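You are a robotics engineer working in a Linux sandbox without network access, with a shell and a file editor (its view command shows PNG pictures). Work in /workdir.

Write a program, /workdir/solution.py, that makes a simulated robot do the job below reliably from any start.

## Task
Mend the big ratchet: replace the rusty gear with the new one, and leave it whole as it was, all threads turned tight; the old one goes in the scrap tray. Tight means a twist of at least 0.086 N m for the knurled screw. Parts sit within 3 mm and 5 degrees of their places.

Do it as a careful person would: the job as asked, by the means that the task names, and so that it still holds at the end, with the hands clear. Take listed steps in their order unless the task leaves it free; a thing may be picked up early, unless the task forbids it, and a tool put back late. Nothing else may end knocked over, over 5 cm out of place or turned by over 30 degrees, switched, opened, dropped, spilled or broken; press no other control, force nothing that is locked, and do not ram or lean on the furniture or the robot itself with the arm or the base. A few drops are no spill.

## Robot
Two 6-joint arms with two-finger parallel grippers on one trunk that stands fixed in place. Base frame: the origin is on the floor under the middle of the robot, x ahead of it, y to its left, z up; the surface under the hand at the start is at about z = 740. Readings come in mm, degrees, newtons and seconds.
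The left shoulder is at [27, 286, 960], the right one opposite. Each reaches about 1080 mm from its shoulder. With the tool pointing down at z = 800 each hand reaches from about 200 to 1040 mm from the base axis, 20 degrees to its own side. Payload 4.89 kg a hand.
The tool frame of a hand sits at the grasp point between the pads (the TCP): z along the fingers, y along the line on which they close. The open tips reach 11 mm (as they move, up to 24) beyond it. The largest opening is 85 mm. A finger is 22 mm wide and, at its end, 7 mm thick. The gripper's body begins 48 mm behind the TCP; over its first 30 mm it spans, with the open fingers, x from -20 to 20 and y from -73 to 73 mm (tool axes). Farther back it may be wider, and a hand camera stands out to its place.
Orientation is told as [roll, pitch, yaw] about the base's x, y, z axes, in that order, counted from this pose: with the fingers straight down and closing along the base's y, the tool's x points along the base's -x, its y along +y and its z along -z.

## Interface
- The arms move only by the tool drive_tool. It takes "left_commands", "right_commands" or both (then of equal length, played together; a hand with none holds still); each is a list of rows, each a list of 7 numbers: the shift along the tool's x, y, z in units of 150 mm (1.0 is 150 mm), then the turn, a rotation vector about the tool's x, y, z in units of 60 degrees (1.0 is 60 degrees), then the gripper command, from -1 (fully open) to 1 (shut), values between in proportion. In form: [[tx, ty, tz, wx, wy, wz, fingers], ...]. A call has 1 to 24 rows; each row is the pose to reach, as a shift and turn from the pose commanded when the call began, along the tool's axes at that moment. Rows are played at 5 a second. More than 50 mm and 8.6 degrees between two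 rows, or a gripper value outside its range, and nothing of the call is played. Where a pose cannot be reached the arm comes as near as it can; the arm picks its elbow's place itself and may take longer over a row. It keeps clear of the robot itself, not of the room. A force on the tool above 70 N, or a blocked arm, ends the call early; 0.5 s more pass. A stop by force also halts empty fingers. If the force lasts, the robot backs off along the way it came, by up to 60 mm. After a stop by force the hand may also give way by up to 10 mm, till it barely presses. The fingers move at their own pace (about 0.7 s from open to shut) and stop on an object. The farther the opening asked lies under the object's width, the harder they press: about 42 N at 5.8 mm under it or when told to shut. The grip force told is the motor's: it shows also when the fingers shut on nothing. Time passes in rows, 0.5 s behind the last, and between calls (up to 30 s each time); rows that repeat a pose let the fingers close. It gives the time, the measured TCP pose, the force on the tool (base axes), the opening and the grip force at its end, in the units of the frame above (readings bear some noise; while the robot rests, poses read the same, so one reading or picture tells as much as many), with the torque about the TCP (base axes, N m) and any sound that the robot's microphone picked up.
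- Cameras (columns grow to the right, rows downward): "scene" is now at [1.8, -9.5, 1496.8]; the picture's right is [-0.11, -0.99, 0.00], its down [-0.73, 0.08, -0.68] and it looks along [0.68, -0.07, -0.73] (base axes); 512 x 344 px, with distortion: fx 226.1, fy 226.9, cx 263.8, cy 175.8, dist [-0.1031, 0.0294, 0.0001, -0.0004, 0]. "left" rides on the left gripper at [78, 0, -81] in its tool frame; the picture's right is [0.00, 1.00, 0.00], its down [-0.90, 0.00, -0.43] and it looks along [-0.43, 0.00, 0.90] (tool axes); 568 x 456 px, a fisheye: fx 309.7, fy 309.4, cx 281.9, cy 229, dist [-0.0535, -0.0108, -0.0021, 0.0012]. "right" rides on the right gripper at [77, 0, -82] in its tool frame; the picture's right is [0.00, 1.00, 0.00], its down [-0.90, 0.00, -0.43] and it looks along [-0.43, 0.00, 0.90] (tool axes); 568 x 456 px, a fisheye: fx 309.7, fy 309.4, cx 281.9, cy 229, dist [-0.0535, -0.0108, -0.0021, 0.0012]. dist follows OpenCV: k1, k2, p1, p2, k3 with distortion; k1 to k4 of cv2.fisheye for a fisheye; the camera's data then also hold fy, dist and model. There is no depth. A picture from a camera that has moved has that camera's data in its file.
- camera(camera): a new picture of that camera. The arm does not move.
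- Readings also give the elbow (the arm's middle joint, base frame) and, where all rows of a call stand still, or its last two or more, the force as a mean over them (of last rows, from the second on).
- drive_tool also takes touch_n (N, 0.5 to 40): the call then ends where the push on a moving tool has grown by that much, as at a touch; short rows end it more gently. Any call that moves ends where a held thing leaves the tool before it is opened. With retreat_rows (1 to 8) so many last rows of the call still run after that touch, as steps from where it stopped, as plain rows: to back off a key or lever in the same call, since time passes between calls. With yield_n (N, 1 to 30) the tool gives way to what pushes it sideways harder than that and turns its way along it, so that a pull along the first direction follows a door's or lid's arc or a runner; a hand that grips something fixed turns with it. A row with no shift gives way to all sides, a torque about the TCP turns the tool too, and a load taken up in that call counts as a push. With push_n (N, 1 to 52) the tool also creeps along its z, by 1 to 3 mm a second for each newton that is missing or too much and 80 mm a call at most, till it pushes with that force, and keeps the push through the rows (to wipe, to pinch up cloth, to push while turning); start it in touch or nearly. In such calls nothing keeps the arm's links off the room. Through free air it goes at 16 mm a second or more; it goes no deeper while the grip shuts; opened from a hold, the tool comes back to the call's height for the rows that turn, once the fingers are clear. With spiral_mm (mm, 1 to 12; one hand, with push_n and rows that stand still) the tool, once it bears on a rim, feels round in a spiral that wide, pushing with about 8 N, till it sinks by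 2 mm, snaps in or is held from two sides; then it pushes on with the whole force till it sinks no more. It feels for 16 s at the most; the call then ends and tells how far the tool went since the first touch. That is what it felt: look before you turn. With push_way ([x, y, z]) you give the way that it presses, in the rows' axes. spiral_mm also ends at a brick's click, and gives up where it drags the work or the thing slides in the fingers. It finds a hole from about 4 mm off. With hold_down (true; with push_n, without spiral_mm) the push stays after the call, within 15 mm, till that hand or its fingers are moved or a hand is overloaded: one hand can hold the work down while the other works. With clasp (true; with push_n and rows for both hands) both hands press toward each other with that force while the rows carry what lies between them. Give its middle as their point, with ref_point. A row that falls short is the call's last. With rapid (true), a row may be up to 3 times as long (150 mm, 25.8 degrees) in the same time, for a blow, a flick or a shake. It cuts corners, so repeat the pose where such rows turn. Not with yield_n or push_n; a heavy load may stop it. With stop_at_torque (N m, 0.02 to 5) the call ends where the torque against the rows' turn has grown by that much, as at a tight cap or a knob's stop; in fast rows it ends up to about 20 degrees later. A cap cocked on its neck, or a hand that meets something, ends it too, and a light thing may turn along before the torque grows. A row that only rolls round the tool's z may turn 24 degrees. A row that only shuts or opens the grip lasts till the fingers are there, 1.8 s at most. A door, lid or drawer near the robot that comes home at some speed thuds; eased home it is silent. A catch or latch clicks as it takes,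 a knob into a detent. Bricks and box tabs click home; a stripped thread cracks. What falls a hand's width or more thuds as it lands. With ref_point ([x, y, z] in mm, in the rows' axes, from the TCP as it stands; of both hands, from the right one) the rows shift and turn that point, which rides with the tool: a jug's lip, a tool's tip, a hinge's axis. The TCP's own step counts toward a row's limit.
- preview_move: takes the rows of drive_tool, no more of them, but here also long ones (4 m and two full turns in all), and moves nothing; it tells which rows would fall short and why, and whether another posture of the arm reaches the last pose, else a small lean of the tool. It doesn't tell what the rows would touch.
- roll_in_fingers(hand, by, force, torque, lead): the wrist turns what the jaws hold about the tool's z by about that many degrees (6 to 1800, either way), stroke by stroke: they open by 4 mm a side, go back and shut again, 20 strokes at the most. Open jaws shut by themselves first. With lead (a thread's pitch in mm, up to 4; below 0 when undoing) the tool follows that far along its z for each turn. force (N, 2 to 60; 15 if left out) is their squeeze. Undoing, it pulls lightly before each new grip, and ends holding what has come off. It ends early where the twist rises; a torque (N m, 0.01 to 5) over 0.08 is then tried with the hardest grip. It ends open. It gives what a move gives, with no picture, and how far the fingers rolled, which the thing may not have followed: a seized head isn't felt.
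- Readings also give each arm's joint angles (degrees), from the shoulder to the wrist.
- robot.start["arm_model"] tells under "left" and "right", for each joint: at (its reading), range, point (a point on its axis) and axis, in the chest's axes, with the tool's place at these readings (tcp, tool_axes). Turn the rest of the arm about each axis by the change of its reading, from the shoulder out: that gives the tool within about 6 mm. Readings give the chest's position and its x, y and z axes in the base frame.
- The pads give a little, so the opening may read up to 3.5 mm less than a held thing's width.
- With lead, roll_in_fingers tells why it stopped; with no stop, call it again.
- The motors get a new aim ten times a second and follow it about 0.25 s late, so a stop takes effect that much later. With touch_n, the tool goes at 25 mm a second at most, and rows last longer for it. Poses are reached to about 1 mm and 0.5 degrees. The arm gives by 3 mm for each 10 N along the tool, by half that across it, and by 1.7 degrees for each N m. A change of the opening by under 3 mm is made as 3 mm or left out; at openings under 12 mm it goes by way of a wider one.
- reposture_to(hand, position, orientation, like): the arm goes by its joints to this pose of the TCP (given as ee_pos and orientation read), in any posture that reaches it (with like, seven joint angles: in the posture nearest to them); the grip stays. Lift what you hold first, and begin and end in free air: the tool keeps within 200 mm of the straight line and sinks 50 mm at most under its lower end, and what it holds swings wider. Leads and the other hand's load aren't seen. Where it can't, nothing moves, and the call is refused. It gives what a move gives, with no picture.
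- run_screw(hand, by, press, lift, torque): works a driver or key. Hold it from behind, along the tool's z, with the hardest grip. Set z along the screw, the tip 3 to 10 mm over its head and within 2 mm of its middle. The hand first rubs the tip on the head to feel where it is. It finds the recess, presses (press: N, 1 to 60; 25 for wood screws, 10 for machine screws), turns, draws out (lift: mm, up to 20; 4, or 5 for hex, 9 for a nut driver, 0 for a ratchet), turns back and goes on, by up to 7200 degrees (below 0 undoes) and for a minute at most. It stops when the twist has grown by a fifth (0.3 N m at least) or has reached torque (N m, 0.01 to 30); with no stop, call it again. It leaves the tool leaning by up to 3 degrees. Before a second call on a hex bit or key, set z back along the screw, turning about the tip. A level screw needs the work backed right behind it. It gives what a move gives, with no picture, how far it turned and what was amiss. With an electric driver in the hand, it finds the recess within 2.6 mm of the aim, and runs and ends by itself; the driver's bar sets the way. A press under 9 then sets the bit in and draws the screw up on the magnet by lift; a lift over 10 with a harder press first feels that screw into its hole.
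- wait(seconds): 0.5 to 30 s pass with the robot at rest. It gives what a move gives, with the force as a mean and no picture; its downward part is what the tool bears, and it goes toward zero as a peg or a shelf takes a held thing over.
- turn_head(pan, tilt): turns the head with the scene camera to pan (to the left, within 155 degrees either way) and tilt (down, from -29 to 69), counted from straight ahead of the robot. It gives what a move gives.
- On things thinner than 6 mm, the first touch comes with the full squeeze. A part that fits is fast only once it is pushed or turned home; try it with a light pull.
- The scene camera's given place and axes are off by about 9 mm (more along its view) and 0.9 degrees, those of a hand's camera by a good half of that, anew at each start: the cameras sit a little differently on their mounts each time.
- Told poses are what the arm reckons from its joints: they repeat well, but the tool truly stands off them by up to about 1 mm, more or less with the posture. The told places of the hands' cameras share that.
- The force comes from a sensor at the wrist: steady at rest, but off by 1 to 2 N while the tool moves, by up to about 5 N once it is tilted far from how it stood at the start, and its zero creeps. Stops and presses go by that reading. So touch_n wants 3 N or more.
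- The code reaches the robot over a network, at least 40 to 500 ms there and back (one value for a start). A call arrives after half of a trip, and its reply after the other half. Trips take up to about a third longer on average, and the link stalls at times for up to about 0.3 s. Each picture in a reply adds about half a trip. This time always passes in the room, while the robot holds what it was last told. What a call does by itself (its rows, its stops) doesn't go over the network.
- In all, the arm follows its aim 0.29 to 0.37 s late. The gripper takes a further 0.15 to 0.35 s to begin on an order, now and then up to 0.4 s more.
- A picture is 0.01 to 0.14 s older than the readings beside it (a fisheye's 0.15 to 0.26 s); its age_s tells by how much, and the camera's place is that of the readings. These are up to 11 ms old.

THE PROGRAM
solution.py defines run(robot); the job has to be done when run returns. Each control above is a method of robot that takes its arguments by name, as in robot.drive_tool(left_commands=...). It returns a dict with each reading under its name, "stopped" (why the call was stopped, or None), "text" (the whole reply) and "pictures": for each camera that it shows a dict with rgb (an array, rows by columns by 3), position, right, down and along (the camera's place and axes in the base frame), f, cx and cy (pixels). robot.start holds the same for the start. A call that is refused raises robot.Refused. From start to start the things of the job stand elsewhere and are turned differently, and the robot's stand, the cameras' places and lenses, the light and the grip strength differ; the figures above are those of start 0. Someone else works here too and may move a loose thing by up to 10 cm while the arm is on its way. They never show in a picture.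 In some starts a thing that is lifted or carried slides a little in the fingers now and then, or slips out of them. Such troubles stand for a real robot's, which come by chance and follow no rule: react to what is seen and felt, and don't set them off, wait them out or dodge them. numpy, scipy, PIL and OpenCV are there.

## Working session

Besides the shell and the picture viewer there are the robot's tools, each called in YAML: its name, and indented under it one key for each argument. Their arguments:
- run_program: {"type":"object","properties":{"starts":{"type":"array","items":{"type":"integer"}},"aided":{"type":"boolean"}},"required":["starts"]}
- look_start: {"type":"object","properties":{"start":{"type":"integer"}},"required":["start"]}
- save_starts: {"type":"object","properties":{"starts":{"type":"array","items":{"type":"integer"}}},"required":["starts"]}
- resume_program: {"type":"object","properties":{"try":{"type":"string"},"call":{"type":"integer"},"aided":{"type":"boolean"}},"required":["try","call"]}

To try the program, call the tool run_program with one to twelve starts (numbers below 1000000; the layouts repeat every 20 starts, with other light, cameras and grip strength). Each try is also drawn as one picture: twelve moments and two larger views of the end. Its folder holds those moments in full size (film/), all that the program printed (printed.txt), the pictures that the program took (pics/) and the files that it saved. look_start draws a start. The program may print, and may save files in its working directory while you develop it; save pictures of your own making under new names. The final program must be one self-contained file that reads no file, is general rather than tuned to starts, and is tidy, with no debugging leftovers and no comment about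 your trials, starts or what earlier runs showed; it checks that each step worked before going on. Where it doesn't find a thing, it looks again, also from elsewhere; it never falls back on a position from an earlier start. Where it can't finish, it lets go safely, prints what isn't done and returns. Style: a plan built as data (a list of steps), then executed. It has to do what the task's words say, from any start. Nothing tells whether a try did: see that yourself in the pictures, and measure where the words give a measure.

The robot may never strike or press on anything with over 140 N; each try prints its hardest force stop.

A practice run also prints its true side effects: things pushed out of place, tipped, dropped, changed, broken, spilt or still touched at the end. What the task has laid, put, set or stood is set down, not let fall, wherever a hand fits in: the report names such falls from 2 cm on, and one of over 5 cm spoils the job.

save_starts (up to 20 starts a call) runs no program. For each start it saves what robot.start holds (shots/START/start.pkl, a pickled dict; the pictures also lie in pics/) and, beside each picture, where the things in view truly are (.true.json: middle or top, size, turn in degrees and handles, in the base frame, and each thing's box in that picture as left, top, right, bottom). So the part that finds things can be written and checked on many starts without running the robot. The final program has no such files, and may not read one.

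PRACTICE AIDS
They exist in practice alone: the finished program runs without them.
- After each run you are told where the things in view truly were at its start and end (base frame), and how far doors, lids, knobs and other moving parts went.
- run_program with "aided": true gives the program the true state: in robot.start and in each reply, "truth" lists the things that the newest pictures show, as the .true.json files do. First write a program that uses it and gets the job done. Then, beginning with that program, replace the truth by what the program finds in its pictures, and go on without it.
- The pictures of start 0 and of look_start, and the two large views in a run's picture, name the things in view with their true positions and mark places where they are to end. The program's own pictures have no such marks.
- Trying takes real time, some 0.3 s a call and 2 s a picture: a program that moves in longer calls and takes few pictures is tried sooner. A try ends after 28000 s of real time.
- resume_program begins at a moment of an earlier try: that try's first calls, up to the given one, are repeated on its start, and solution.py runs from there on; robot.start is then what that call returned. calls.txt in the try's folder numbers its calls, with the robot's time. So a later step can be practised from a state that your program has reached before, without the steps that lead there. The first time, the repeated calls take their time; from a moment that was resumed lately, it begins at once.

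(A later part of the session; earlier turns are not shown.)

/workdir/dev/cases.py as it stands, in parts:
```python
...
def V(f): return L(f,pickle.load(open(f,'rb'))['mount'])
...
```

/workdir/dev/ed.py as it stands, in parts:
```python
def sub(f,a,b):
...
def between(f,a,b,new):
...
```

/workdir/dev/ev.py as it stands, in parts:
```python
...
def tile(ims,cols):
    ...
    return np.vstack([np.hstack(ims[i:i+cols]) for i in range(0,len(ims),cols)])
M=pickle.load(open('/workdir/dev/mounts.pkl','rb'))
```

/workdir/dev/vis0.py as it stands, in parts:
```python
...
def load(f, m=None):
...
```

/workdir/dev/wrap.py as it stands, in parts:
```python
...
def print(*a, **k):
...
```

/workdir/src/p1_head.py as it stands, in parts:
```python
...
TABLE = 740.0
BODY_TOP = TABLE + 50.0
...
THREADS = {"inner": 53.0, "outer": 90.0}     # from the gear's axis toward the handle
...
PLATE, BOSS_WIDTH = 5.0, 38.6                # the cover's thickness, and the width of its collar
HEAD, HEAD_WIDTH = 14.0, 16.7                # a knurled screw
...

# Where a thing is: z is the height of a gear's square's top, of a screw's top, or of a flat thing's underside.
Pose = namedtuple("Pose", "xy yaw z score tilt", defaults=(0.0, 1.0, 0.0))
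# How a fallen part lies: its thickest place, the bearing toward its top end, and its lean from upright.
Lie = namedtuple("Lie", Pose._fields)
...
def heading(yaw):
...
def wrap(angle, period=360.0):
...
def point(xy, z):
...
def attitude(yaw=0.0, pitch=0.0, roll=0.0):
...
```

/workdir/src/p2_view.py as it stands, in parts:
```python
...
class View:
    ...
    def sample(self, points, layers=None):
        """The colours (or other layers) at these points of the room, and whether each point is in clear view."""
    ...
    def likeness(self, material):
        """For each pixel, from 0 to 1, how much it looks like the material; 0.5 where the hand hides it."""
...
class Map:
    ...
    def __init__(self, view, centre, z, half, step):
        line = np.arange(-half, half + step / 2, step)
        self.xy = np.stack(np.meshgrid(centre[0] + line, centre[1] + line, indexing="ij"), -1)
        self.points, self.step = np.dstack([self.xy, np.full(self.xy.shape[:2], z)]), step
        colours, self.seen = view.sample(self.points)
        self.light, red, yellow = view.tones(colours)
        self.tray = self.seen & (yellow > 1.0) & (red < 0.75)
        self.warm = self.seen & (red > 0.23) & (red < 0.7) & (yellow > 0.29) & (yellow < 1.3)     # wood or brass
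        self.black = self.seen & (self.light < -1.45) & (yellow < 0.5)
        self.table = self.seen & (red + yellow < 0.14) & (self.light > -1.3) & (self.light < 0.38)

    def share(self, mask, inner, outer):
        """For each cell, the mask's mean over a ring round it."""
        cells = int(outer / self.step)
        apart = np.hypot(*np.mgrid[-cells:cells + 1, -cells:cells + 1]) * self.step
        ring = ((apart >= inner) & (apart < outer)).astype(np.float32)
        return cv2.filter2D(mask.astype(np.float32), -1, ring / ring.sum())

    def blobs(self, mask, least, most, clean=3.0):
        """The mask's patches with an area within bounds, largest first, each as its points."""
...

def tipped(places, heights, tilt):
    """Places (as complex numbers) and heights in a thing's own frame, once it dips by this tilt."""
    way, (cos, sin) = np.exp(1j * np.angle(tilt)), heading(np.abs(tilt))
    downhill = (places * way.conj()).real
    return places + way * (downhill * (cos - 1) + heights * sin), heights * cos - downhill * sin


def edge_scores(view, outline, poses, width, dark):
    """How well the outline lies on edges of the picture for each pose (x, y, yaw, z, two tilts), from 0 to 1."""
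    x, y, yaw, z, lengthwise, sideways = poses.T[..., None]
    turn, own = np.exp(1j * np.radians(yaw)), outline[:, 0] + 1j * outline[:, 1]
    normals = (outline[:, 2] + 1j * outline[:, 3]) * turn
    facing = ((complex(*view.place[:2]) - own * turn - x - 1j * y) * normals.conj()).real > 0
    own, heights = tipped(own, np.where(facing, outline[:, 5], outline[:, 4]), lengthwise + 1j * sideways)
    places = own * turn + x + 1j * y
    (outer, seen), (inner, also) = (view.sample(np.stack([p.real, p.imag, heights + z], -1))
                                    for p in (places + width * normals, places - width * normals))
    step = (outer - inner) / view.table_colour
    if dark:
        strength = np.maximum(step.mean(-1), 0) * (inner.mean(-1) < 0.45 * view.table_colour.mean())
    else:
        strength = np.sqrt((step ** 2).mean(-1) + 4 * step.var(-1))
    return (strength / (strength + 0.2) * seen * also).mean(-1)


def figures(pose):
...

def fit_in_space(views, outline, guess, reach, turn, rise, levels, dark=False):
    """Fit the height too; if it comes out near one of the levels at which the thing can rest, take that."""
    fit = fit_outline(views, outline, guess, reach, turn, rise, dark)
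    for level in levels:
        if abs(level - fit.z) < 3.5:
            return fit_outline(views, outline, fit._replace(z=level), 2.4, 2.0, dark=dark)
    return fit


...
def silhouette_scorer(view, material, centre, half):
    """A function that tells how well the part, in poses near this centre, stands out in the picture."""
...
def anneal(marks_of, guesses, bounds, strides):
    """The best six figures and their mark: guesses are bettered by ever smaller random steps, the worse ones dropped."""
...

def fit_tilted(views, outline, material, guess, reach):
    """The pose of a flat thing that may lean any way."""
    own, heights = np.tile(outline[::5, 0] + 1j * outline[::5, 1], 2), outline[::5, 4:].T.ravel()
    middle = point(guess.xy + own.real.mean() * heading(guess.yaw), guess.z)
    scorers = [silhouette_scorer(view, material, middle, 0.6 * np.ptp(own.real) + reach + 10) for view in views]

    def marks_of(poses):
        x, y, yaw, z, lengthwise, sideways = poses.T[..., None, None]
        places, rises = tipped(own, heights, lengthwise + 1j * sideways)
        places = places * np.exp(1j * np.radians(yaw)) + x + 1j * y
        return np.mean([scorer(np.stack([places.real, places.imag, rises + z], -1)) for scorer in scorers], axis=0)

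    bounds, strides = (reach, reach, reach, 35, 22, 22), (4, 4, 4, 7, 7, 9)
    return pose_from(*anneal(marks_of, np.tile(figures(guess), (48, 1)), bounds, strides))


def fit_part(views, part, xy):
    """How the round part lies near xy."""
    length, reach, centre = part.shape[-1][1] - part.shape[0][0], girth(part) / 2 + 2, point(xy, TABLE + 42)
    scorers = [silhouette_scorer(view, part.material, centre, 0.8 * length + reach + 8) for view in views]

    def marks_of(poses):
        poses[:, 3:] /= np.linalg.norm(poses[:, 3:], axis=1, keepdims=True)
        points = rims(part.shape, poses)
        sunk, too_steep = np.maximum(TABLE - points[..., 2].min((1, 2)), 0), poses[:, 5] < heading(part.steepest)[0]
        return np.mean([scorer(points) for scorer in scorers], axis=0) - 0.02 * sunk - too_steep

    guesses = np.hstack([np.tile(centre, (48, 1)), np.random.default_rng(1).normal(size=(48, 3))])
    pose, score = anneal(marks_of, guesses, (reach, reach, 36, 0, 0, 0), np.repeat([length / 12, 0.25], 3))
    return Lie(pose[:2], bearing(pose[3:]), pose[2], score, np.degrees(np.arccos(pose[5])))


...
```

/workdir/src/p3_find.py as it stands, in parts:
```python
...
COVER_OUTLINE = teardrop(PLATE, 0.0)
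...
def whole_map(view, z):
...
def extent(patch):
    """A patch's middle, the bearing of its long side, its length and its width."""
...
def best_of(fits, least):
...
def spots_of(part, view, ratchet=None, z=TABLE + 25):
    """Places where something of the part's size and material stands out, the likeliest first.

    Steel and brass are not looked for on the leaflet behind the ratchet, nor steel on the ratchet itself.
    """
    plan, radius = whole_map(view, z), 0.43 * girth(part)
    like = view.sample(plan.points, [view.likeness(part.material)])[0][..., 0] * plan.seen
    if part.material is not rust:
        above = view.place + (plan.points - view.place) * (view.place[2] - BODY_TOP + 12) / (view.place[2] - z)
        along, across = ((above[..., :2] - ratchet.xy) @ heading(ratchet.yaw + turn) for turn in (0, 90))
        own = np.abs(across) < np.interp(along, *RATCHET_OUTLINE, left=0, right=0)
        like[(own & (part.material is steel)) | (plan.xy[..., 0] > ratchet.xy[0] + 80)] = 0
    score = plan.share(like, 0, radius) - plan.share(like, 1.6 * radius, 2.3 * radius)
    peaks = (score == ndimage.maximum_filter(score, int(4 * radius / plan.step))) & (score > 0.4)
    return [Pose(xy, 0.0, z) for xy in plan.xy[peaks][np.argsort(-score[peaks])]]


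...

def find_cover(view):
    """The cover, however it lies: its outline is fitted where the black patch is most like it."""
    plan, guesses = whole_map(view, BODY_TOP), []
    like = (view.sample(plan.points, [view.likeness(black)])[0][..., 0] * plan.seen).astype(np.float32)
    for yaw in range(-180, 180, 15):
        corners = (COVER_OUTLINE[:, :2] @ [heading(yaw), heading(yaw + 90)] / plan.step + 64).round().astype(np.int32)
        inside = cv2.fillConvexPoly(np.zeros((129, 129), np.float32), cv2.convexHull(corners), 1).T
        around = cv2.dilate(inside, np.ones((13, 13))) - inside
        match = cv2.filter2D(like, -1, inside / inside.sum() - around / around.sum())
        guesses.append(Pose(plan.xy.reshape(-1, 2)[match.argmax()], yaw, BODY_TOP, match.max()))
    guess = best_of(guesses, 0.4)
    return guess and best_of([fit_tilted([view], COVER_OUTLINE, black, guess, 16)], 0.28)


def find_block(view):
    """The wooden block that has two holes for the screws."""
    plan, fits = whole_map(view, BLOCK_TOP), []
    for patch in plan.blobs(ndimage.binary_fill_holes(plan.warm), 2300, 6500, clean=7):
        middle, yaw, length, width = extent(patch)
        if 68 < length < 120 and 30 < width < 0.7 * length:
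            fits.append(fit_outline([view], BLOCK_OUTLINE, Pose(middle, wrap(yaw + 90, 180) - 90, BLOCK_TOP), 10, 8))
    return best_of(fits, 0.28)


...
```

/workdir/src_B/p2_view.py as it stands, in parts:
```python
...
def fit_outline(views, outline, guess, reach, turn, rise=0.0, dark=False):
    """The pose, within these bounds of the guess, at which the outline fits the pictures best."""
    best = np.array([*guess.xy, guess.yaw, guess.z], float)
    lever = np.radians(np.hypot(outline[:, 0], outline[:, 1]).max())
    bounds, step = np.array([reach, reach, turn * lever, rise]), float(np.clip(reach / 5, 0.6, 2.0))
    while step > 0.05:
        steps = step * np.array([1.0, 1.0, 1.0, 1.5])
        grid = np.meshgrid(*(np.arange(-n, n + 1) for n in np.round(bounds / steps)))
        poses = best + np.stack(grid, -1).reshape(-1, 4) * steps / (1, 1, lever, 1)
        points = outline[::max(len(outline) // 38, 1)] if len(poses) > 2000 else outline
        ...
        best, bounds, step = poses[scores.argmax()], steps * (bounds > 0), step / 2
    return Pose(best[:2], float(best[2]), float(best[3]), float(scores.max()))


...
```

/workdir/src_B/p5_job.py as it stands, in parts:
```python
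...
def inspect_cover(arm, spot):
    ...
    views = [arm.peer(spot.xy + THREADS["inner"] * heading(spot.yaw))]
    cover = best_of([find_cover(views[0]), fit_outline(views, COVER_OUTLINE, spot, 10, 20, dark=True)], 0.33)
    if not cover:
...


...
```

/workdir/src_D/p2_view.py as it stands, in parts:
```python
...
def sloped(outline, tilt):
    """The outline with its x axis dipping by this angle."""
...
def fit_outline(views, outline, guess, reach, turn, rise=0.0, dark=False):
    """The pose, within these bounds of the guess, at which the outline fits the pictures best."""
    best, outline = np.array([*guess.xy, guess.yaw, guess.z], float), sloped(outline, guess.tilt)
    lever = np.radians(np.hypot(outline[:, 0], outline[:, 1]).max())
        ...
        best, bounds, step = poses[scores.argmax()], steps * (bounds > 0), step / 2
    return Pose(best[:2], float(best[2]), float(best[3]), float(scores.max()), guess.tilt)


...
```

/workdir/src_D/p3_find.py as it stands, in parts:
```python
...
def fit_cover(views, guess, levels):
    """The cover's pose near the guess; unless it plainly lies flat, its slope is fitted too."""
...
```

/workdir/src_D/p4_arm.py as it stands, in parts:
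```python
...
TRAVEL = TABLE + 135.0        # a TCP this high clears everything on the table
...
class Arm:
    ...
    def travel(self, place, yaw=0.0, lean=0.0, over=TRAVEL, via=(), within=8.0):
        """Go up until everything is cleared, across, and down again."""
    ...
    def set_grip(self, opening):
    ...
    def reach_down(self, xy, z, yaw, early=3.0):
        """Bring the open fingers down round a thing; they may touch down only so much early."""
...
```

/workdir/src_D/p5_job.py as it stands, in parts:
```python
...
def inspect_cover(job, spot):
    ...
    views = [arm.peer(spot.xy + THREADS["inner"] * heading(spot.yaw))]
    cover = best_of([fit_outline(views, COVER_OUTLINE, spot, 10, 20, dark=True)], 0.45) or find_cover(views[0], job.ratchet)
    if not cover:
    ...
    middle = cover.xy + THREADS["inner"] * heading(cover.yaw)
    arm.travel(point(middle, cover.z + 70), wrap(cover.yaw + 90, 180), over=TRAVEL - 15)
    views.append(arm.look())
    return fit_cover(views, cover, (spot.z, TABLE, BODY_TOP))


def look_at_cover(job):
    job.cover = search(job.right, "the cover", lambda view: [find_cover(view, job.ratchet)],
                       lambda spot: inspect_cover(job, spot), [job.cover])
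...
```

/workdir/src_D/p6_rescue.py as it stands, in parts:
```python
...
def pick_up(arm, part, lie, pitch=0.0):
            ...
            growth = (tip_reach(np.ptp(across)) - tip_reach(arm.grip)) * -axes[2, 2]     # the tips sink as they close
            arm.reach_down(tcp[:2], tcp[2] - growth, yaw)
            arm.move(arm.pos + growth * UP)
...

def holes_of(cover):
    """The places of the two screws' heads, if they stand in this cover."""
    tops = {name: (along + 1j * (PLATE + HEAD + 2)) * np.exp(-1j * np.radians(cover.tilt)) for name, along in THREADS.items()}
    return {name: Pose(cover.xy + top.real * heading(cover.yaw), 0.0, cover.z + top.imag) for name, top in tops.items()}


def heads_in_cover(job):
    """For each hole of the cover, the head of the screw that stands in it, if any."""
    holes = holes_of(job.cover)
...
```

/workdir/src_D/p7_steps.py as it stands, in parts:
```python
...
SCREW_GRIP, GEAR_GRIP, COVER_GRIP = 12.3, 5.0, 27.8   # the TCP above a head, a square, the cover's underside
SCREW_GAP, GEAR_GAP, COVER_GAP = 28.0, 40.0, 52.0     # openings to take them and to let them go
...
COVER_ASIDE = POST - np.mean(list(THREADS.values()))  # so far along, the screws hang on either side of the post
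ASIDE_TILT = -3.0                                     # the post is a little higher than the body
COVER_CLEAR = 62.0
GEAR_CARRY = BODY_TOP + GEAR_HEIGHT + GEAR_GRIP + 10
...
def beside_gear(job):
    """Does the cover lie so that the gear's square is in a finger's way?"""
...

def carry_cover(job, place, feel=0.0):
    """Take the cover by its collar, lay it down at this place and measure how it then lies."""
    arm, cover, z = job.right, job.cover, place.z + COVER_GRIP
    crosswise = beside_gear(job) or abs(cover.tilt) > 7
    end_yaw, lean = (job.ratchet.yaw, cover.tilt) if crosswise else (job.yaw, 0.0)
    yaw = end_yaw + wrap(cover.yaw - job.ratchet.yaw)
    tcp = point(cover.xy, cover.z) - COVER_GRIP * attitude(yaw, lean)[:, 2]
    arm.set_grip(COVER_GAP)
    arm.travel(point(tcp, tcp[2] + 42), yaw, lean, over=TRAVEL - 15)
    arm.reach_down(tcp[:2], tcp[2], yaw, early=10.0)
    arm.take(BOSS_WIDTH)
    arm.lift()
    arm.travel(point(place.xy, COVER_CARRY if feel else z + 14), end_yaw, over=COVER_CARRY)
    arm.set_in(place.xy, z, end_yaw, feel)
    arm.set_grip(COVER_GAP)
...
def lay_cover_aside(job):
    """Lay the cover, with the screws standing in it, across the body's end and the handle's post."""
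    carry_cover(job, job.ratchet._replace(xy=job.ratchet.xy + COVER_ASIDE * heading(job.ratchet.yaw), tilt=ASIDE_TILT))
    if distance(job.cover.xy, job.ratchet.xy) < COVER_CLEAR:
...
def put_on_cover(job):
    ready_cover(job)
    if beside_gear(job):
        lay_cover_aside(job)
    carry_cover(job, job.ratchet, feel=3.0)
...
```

View /workdir/pics/m.png

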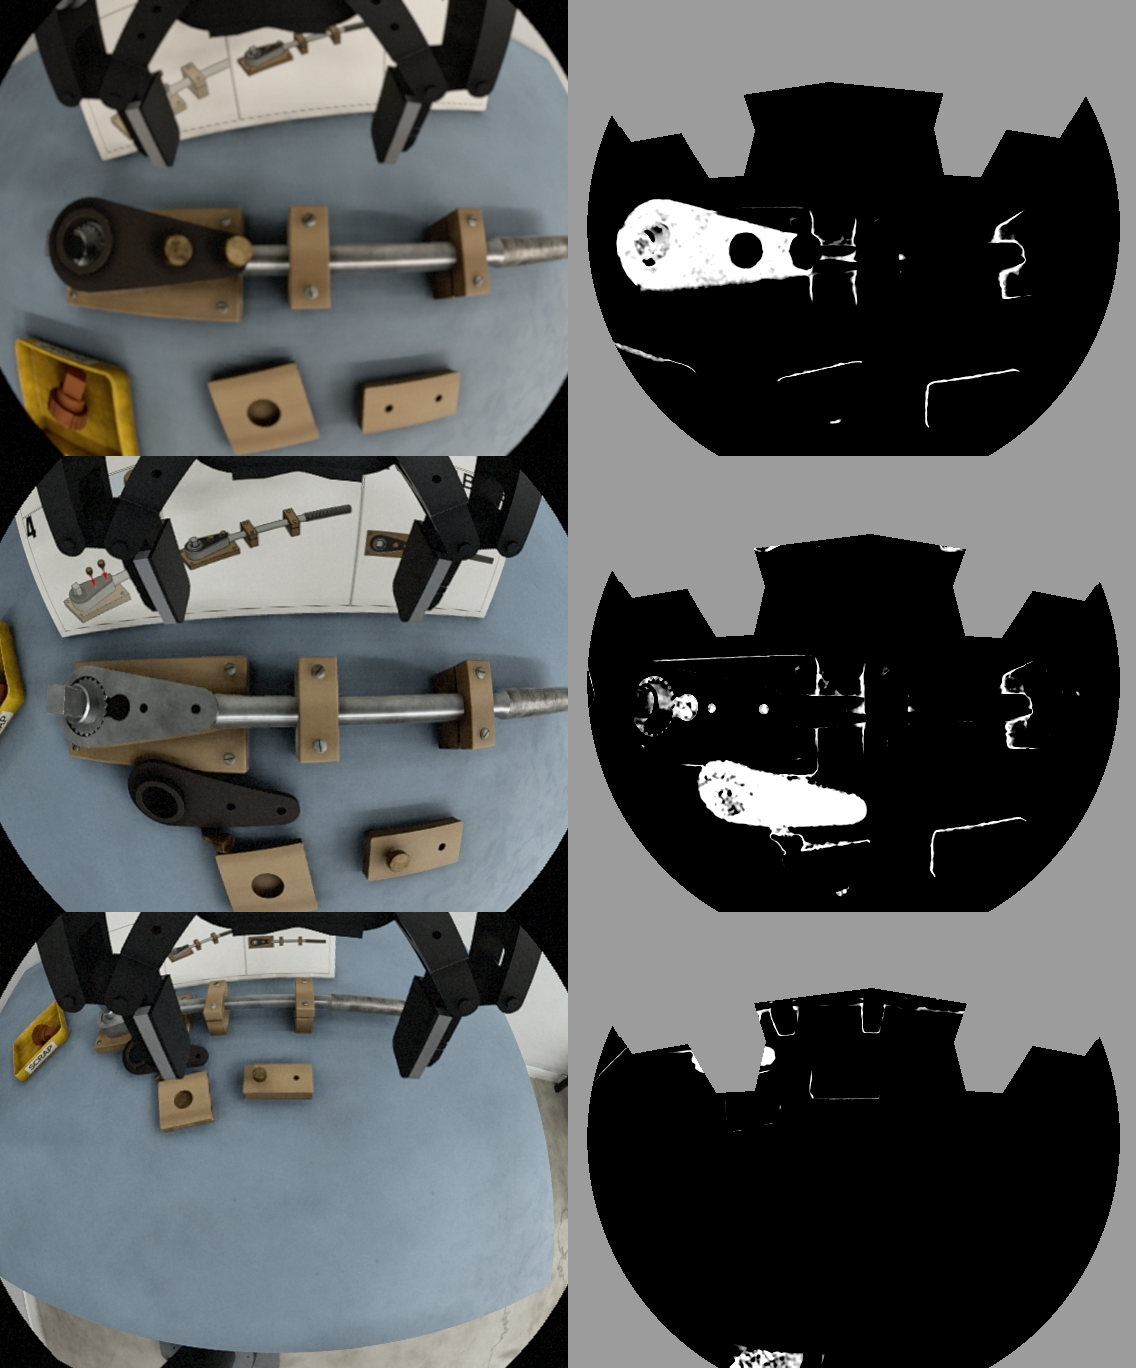

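```bash
cd /workdir; python3 dev/lg.py 029_start55 375 400 "cover\]\|\[cover\|DROP\|fit_in_space\|camera" | cut -c1-220; python3 dev/lg.py 029_start55 375 392 "." | grep -v find_cover | cut -c1-220 | head -30; python3 - <<'E'
import sys; sys.path.insert(0,'/workdir/dev')
from ed import *
between('p3_find.py','def find_cover','def find_block','''def find_cover(view):
    """The cover, however it lies."""
    plan, fits = whole_map(view, BODY_TOP), []
    for patch in plan.blobs(ndimage.binary_fill_holes(plan.like(black) > 0.5), 2000, 10000, clean=7)[:2]:
        for yaw in extent(patch)[1] + np.array([0, 180]):
            guess = Pose(patch.mean(0) - 26 * heading(yaw), yaw, BODY_TOP - 10)
            fits.append(fit_tilted([view], COVER_OUTLINE, black, guess, 16))
    return best_of(fits, 1.2)


''')
sub('p2_view.py','''    def share(self''','''    def like(self, material):
        return self.view.sample(self.points, [self.view.likeness(material)])[0][..., 0] * self.seen

    def share(self''')
sub('p2_view.py','''        self.points, self.step = np.dstack([self.xy, np.full(self.xy.shape[:2], z)]), step
''','''        self.points, self.step, self.view = np.dstack([self.xy, np.full(self.xy.shape[:2], z)]), step, view
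''')
sub('p3_find.py','like = view.sample(plan.points, [view.likeness(part.material)])[0][..., 0] * plan.seen','like = plan.like(part.material)')
E
cd dev; timeout 570 python3 cv4.py | tail -22
```

```text
376 let_go>set_grip r 1 p[778.7,-40.7,860.7] o0,0,1 F1,-1,0 op57.1/0.1
377 let_go>rise r 1 p[779.4,-40.9,874.2] o0,0,1 F1,-0,-0 op57.1/0.0
378 inspect_cover>set_grip r 1 p[779.3,-40.7,874.3] o0,0,1 F1,-0,-1 op85.3/0.1
379 inspect_cover>peer r 4 p[816.1,-187.5,875.2] o-0,11,0 F0,-0,-1 op85.3/0.0
381 inspect_cover>peer r camera p[816.2,-186.8,875.5] o-0,11,0
      fit inspect_cover n151: 785.93 -130.12 yaw -102.34 z 790.0 score 0.10
382 look_at_cover>inspect_cover r 2 p[780.9,-124.6,889.6] o-0,0,2 F1,-0,-0 op85.3/0.1
384 look_at_cover>inspect_cover r camera p[780.9,-124.8,889.6] o-0,0,2
      fit fit_in_space n151: 779.42 -69.86 yaw -87.87 z 818.7 score 0.43
      fit fit_in_space n151: 782.17 -66.86 yaw -91.14 z 783.6 score 0.13
      fit fit_in_space n151: 781.17 -72.17 yaw -91.65 z 798.3 score 0.18
      fit fit_in_space n151: 780.92 -68.42 yaw -91.54 z 802.0 score 0.21
      fit fit_in_space n151: 781.48 -65.61 yaw -91.41 z 802.0 score 0.24
      fit fit_in_space n151: 779.92 -66.73 yaw -91.44 z 818.1 score 0.29
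      fit fit_in_space n151: 780.92 -65.54 yaw -91.58 z 815.3 score 0.39
      fit fit_in_space n151: 779.98 -68.29 yaw -89.24 z 817.5 score 0.44
      fit fit_in_space n151: 779.23 -70.61 yaw -87.20 z 819.2 score 0.40
385 heads_in_cover>peer r 2 p[816.3,-142.6,875.4] o0,9,-0 F0,-1,-1 op85.3/0.0
387 heads_in_cover>peer r camera p[816.4,-142.7,875.5] o0,9,-0
      fit find_head n26: 777.96 -128.26 yaw 0.00 z 821.1 score 0.23
      fit find_head n26: 780.98 -164.05 yaw 0.00 z 809.6 score 0.47
388 heads_in_cover>peer r 1 p[816.7,-142.3,874.6] o0,10,0 F0,-1,-0 op85.3/0.1
390 heads_in_cover>peer r camera p[816.6,-142.3,874.7] o0,10,0
      fit find_head n26: 778.49 -129.23 yaw 0.00 z 821.1 score 0.27
      fit find_head n26: 780.83 -164.42 yaw 0.00 z 809.6 score 0.46
391 look_at>peer r 5 p[705.0,-287.0,875.4] o-0,15,0 F-0,-1,-1 op85.3/0.0
7_start40/v3787 along 69 z808 t10 | [  1   0  -1 359  -1] -9+4j s1.61 1.6s | [  1   0  -1 359  -1] -9+1j s1.58 1.6s
27_start41/v806 along 22 z815 t20 | [  0   1  -1 358  -2] 16-8j s1.57 1.7s | [  0   1  -1 359  -2] 18-3j s1.50 1.6s
27_start42/v204 along 3 z817 t18 | [  1   1   1 361   1] 18+4j s1.57 1.6s | [  1   1   0 360  -1] 17+2j s1.40 1.6s
27_start47/v154 along 40 z801 t8 | [  2   1   5 361   6] 4+14j s1.46 1.6s | [  0   1   0 360  -2] 6+2j s1.44 1.6s
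7_start47/v1778 along 39 z801 t8 | [ -3  -2   6 359  22] 11-28j s1.51 1.6s | [  0   1   0 360  -1] 7+1j s1.46 1.6s
7_start47/v4117 along 93 z811 t13 | [  0  -3  -3 361  -6] -7+0j s1.71 1.6s | [  0   0   0 361  -1] -12-2j s1.61 1.6s
7_start47/v5818 along 77 z808 t10 | [  2  -1  -2 361  -2] -5+7j s1.70 1.6s | [  0   1   0 361   0] -10+3j s1.65 1.6s
27_start48/v156 along 34 z813 t19 | [  0   1   0 360  -4] 15+2j s1.49 1.6s |
29_start40/v156 along 34 z813 t19 | [  0   1  -2 359  -4] 14-5j s1.52 1.7s | [  1   1  -2 360  -2] 17-3j s1.48 1.6s
29_start48/v375 along 11 z817 t19 | [ -1   4   2 360  -5] 13-4j s1.57 1.7s | [ -1   1  -2 360   1] 20-4j s1.49 1.6s
29_start52/v150 along 30 z813 t19 | [  1   0   1 361   0] 19+2j s1.51 1.7s | [  0   1  -1 360  -1] 18-1j s1.44 1.6s
29_start55/v381 along 25 z813 t19 | [  0   4  -2 360  -4] 15-3j s1.56 1.6s | [  0   1  -1 361  -1] 18-2j s1.47 1.6s
29_start40/v400 along 32 z761 t17 | [ -3   4   9 360   4] 14-16j s1.38 1.7s |
29_start40/v403 along 32 z761 t17 | [  0   8  25 357   4] 3-21j s1.52 1.7s |
29_start40/v406 along 32 z761 t17 | [  5  -8   0 361  23] 25-31j s1.51 1.7s |
29_start40/v409 along 32 z761 t17 | none
29_start40/v412 along 32 z761 t17 | [-41  61  41 202  23] -28-29j s1.32 1.7s |
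29_start52/v615 along 51 z756 t24 | [ -1  -1  -1 359   3] 6-26j s1.57 1.7s |
29_start52/v618 along 51 z756 t24 | [  2   1  -2 359 -11] 1-13j s1.64 1.7s |
29_start52/v621 along 51 z756 t24 | [  4  -1  -3 359 -20] 0+4j s1.57 1.7s |
29_start52/v624 along 51 z756 t24 | [ -3  -5  13 360   7] -1-31j s1.59 1.7s |
29_start52/v627 along 51 z756 t24 | none
```

```bash
cd /workdir; python3 - <<'E'
import sys; sys.path.insert(0,'/workdir/dev')
from ed import *
old=open('/workdir/src_D/p2_view.py').read()
part=old[old.index('def edge_scores'):old.index('def fit_in_space')]
part=part.replace("best, outline = np.array([*guess.xy, guess.yaw, guess.z], float), sloped(outline, guess.tilt)","best = np.array([*guess.xy, guess.yaw, guess.z], float)").replace(", float(scores.max()), guess.tilt)",", float(scores.max()))")
between('p2_view.py','def tipped','def fit_in_space',part)
between('p2_view.py','def fit_tilted','def fit_part','''def tipped(places, heights, tilt):
    """Places (as complex numbers) and heights in a thing's own frame, once it leans by this tilt."""
    way, (cos, sin) = np.exp(1j * np.angle(tilt)), heading(np.abs(tilt))
    downhill = (places * way.conj()).real
    return places + way * (downhill * (cos - 1) + heights * sin), heights * cos - downhill * sin


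def fit_tilted(views, outline, material, guess, reach):
    """The pose of a flat thing that may lean any way."""
    own, heights = np.tile(outline[::5, 0] + 1j * outline[::5, 1], 2), outline[::5, 4:].T.ravel()
    middle = point(guess.xy + own.real.mean() * heading(guess.yaw), guess.z)
    scorers = [silhouette_scorer(view, material, middle, 0.6 * np.ptp(own.real) + reach + 10) for view in views]

    def marks_of(poses):
        x, y, yaw, z, lengthwise, sideways = poses.T[..., None, None]
        places, rises = tipped(own, heights, lengthwise + 1j * sideways)
        places = places * np.exp(1j * np.radians(yaw)) + x + 1j * y
        return np.mean([scorer(np.stack([places.real, places.imag, rises + z], -1)) for scorer in scorers], axis=0)

    guesses = np.tile([*guess.xy, guess.yaw, guess.z, guess.tilt.real, guess.tilt.imag], (48, 1))
    pose, score = anneal(marks_of, guesses, (reach, reach, reach, 35, 22, 22), (4, 4, 4, 7, 7, 9))
    return Pose(pose[:2], wrap(pose[2]), pose[3], score, complex(*pose[4:]))


''')
sub('p3_find.py','def find_block','''def fit_cover(views, guess):
    """The cover's pose near the guess; where it lies about flat, its edges give that more finely."""
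    tilted = best_of([fit_tilted(views, COVER_OUTLINE, black, guess, 10)], 1.2)
    flat = fit_in_space(views, COVER_OUTLINE, tilted or guess, 5, 3, 15, (TABLE, BODY_TOP), dark=True)
    return flat if flat.score > 0.42 or (tilted and abs(tilted.tilt) < 6) else tilted


def find_block''')
sub('p1_head.py','''# Where a thing is: z is the height of a gear's square's top, of a screw's top, or of a flat thing's underside.
''','''# Where a thing is: z is the height of a gear's square's top, of a screw's top, or of a flat thing's underside.
# A flat thing's tilt is a complex number: how far it dips along its own x, and along its own y.
''')
sub('p5_job.py','find_cover(views[0], job.ratchet)','find_cover(views[0])')
sub('p5_job.py','find_cover(view, job.ratchet)','find_cover(view)')
sub('p5_job.py','fit_cover(views, cover, (spot.z, TABLE, BODY_TOP))','fit_cover(views, cover)')
sub('p5_job.py','point(middle, cover.z + 70), wrap','point(middle, max(cover.z, BODY_TOP) + 70), wrap')
between('p6_rescue.py','def holes_of','def heads_in_cover','''def holes_of(cover):
    """The places of the two screws' heads, if they stand in this cover."""
    places, heights = tipped(np.array(list(THREADS.values())), PLATE + HEAD + 2, cover.tilt)
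    return {name: Pose(cover.xy + place.real * heading(cover.yaw) + place.imag * heading(cover.yaw + 90), 0.0, cover.z + z)
            for name, place, z in zip(THREADS, places, heights)}


''')
between('p7_steps.py','def carry_cover','    arm.reach_down(tcp','''def carry_cover(job, place, feel=0.0):
    """Take the cover by its collar, lay it down at this place and measure how it then lies.

    The fingers close along a flat cover, across one beside the gear, and on the level line of one that leans.
    """
    arm, cover, z = job.right, job.cover, place.z + COVER_GRIP
    dip, turn = np.angle(cover.tilt, deg=True), wrap(cover.yaw - place.yaw)
    facing = 0.0 if beside_gear(job) else dip if cover.tilt else 90.0
    yaw = wrap(cover.yaw + facing - turn / 2 + 20, 180) + turn / 2 - 20
    end_yaw, lean = yaw - turn, abs(cover.tilt) * heading(cover.yaw + dip - yaw)[0]
    tcp = point(cover.xy, cover.z) - COVER_GRIP * attitude(yaw, lean)[:, 2]
    arm.set_grip(COVER_GAP)
    arm.travel(point(tcp, max(tcp[2] + 30, TRAVEL - 15)), yaw, lean, over=TRAVEL - 15)
''')
sub('p7_steps.py','''ASIDE_TILT = -3.0                                     # the post is a little higher than the body
''','')
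sub('p7_steps.py',', tilt=ASIDE_TILT','')
sub('p7_steps.py','''    if beside_gear(job):
''','''    if beside_gear(job) or job.cover.tilt:
''')
E
cat > dev/cv4.py <<'E'
from cases import *
from multiprocessing import Pool
def pairs():
    out=[]
    for d in sorted(f[:-8] for f in glob.glob('/workdir/runs/*/log.txt') if f[14:17]>='019'):
        seen=[]; last=None
        for l in open(d+'/log.txt'):
            m=re.match(r'(\d+) \S+ (\S*(inspect_cover|measure_cover)\S*) r camera ',l)
            if not m: continue
            f=d+'/v%03d.pkl'%int(m.group(1)); kn=pickle.load(open(f,'rb'))['known']; t=kn.get('ratchet cover')
            if m.group(2).endswith('peer'): last=f
            elif last and t:
                if t not in seen: out.append(([last,f],t)); seen.append(t)
                last=None
    return out
def F(c):
    p,h=tipped(np.array(37+0j),7.,c.tilt); p=p*np.exp(1j*np.radians(c.yaw))
    return np.array([c.xy[0]+p.real,c.xy[1]+p.imag,c.z+h,c.yaw,abs(c.tilt)])
def job(a):
    fs,t=a; cv2.setNumThreads(1); vs=[V(f) for f in fs]
    c=find_cover(vs[0]); s='%s z%d t%d |'%(fs[0][-19:-4],t[2],t[4])
    D=lambda c:' %s %.0f%+.0fj s%.2f'%(np.round(F(c)-t,1),c.tilt.real,c.tilt.imag,c.score)
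    if not c: return s+' none',None
    s+=' s%.2f |'%c.score; c=fit_cover(vs,c)
    if not c: return s+' none',None
    return s+D(c),(F(c)-t,t,c)
if __name__=='__main__':
    cs=pairs(); print(len(cs)); cs=cs[int(sys.argv[1])::int(sys.argv[2])]; R=[]
    for s,r in Pool(2).imap(job,cs):
        if r is None or np.abs(r[0][:2]).max()>1.9 or abs(r[0][2])>3.5 or abs(r[0][3])>1.6 or abs(r[0][4])>4: print(s,flush=True)
        if r: R.append(r)
    for nm,sel in (('flat',lambda t:t[4]<1),('aside',lambda t:1<=t[4]<5),('tilted',lambda t:t[4]>=5)):
        e=np.array([r[0] for r in R if sel(r[1])]); print(nm,len(e),e.mean(0),e.std(0),'as tilted',sum(bool(r[2].tilt) for r in R if sel(r[1])))
E
cd dev; timeout 578 python3 cv4.py 0 2
```

```text
190
26_start41/v159 z801 t8 | s1.48 | [ 1.1  2.  -0.8 -0.4 -0.8] 7+1j s1.47
27_start48/v445 z813 t19 | s1.57 | [-0.1  2.1 -0.2  0.3 -1.7] 17-1j s1.46
29_start55/v446 z800 t3 | s1.65 | [ 1.3 -1.3 -3.   1.8 -3. ] 0+0j s0.44
flat 49 [0.12 0.09 0.   0.01 0.  ] [0.53 0.5  0.   0.38 0.  ] as tilted 0
aside 28 [ 0.79 -0.74 -2.5   0.67 -2.5 ] [0.51 0.51 0.5  0.41 0.5 ] as tilted 0
tilted 18 [ 0.24  0.85 -0.72 -0.02 -1.12] [0.54 0.61 0.61 0.5  0.82] as tilted 18
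```

```bash
cd /workdir; ls; ls dev src; wc -l src/*; cat dev/build.sh
```

```text
__pycache__
dev
pics
runs
shots
solution.py
src
src_A
src_B
src_C
src_D
start0
dev:
bd.pkl
bd.py
bd2.pkl
bd2.py
bd3.py
bd4.pkl
bd4.py
bd5.py
brass.pkl
build.sh
carry.py
cases.py
cs021.pkl
cv1.py
cv3.py
cv4.py
drop.py
e1.py
e10.py
e11.py
e12.py
e13.py
e2.py
e3.py
e4.py
e5.py
e6.py
e7.py
e8.py
e9.py
ed.py
ev.py
fit0.py
fit1.py
fp.py
k4.py
lg.py
lib0.py
m4.npy
mont.py
mounts.pkl
show.py
sp0.py
sp1.py
t1.py
t10.py
t11.py
t12.py
t13.py
t14.py
t15.py
t16.py
t17.py
t2.py
t3.py
t4.py
t5.py
t6.py
t7.py
t8.py
t9.py
vis0.py
wrap.py
x1.py
x2.py
x3.py

src:
p1_head.py
p2_view.py
p3_find.py
p4_arm.py
p5_job.py
p6_rescue.py
p7_steps.py
   74 src/p1_head.py
  297 src/p2_view.py
  128 src/p3_find.py
  156 src/p4_arm.py
  125 src/p5_job.py
  133 src/p6_rescue.py
  334 src/p7_steps.py
 1247 total
#!/bin/bash
cd /workdir
cat src/p[0-9]_*.py > solution.py
if [ "$1" = dev ]; then cat dev/wrap.py >> solution.py; shift; for f in "$@"; do cat "$f" >> solution.py; done; fi
python3 -m py_compile solution.py && wc -l solution.py
```

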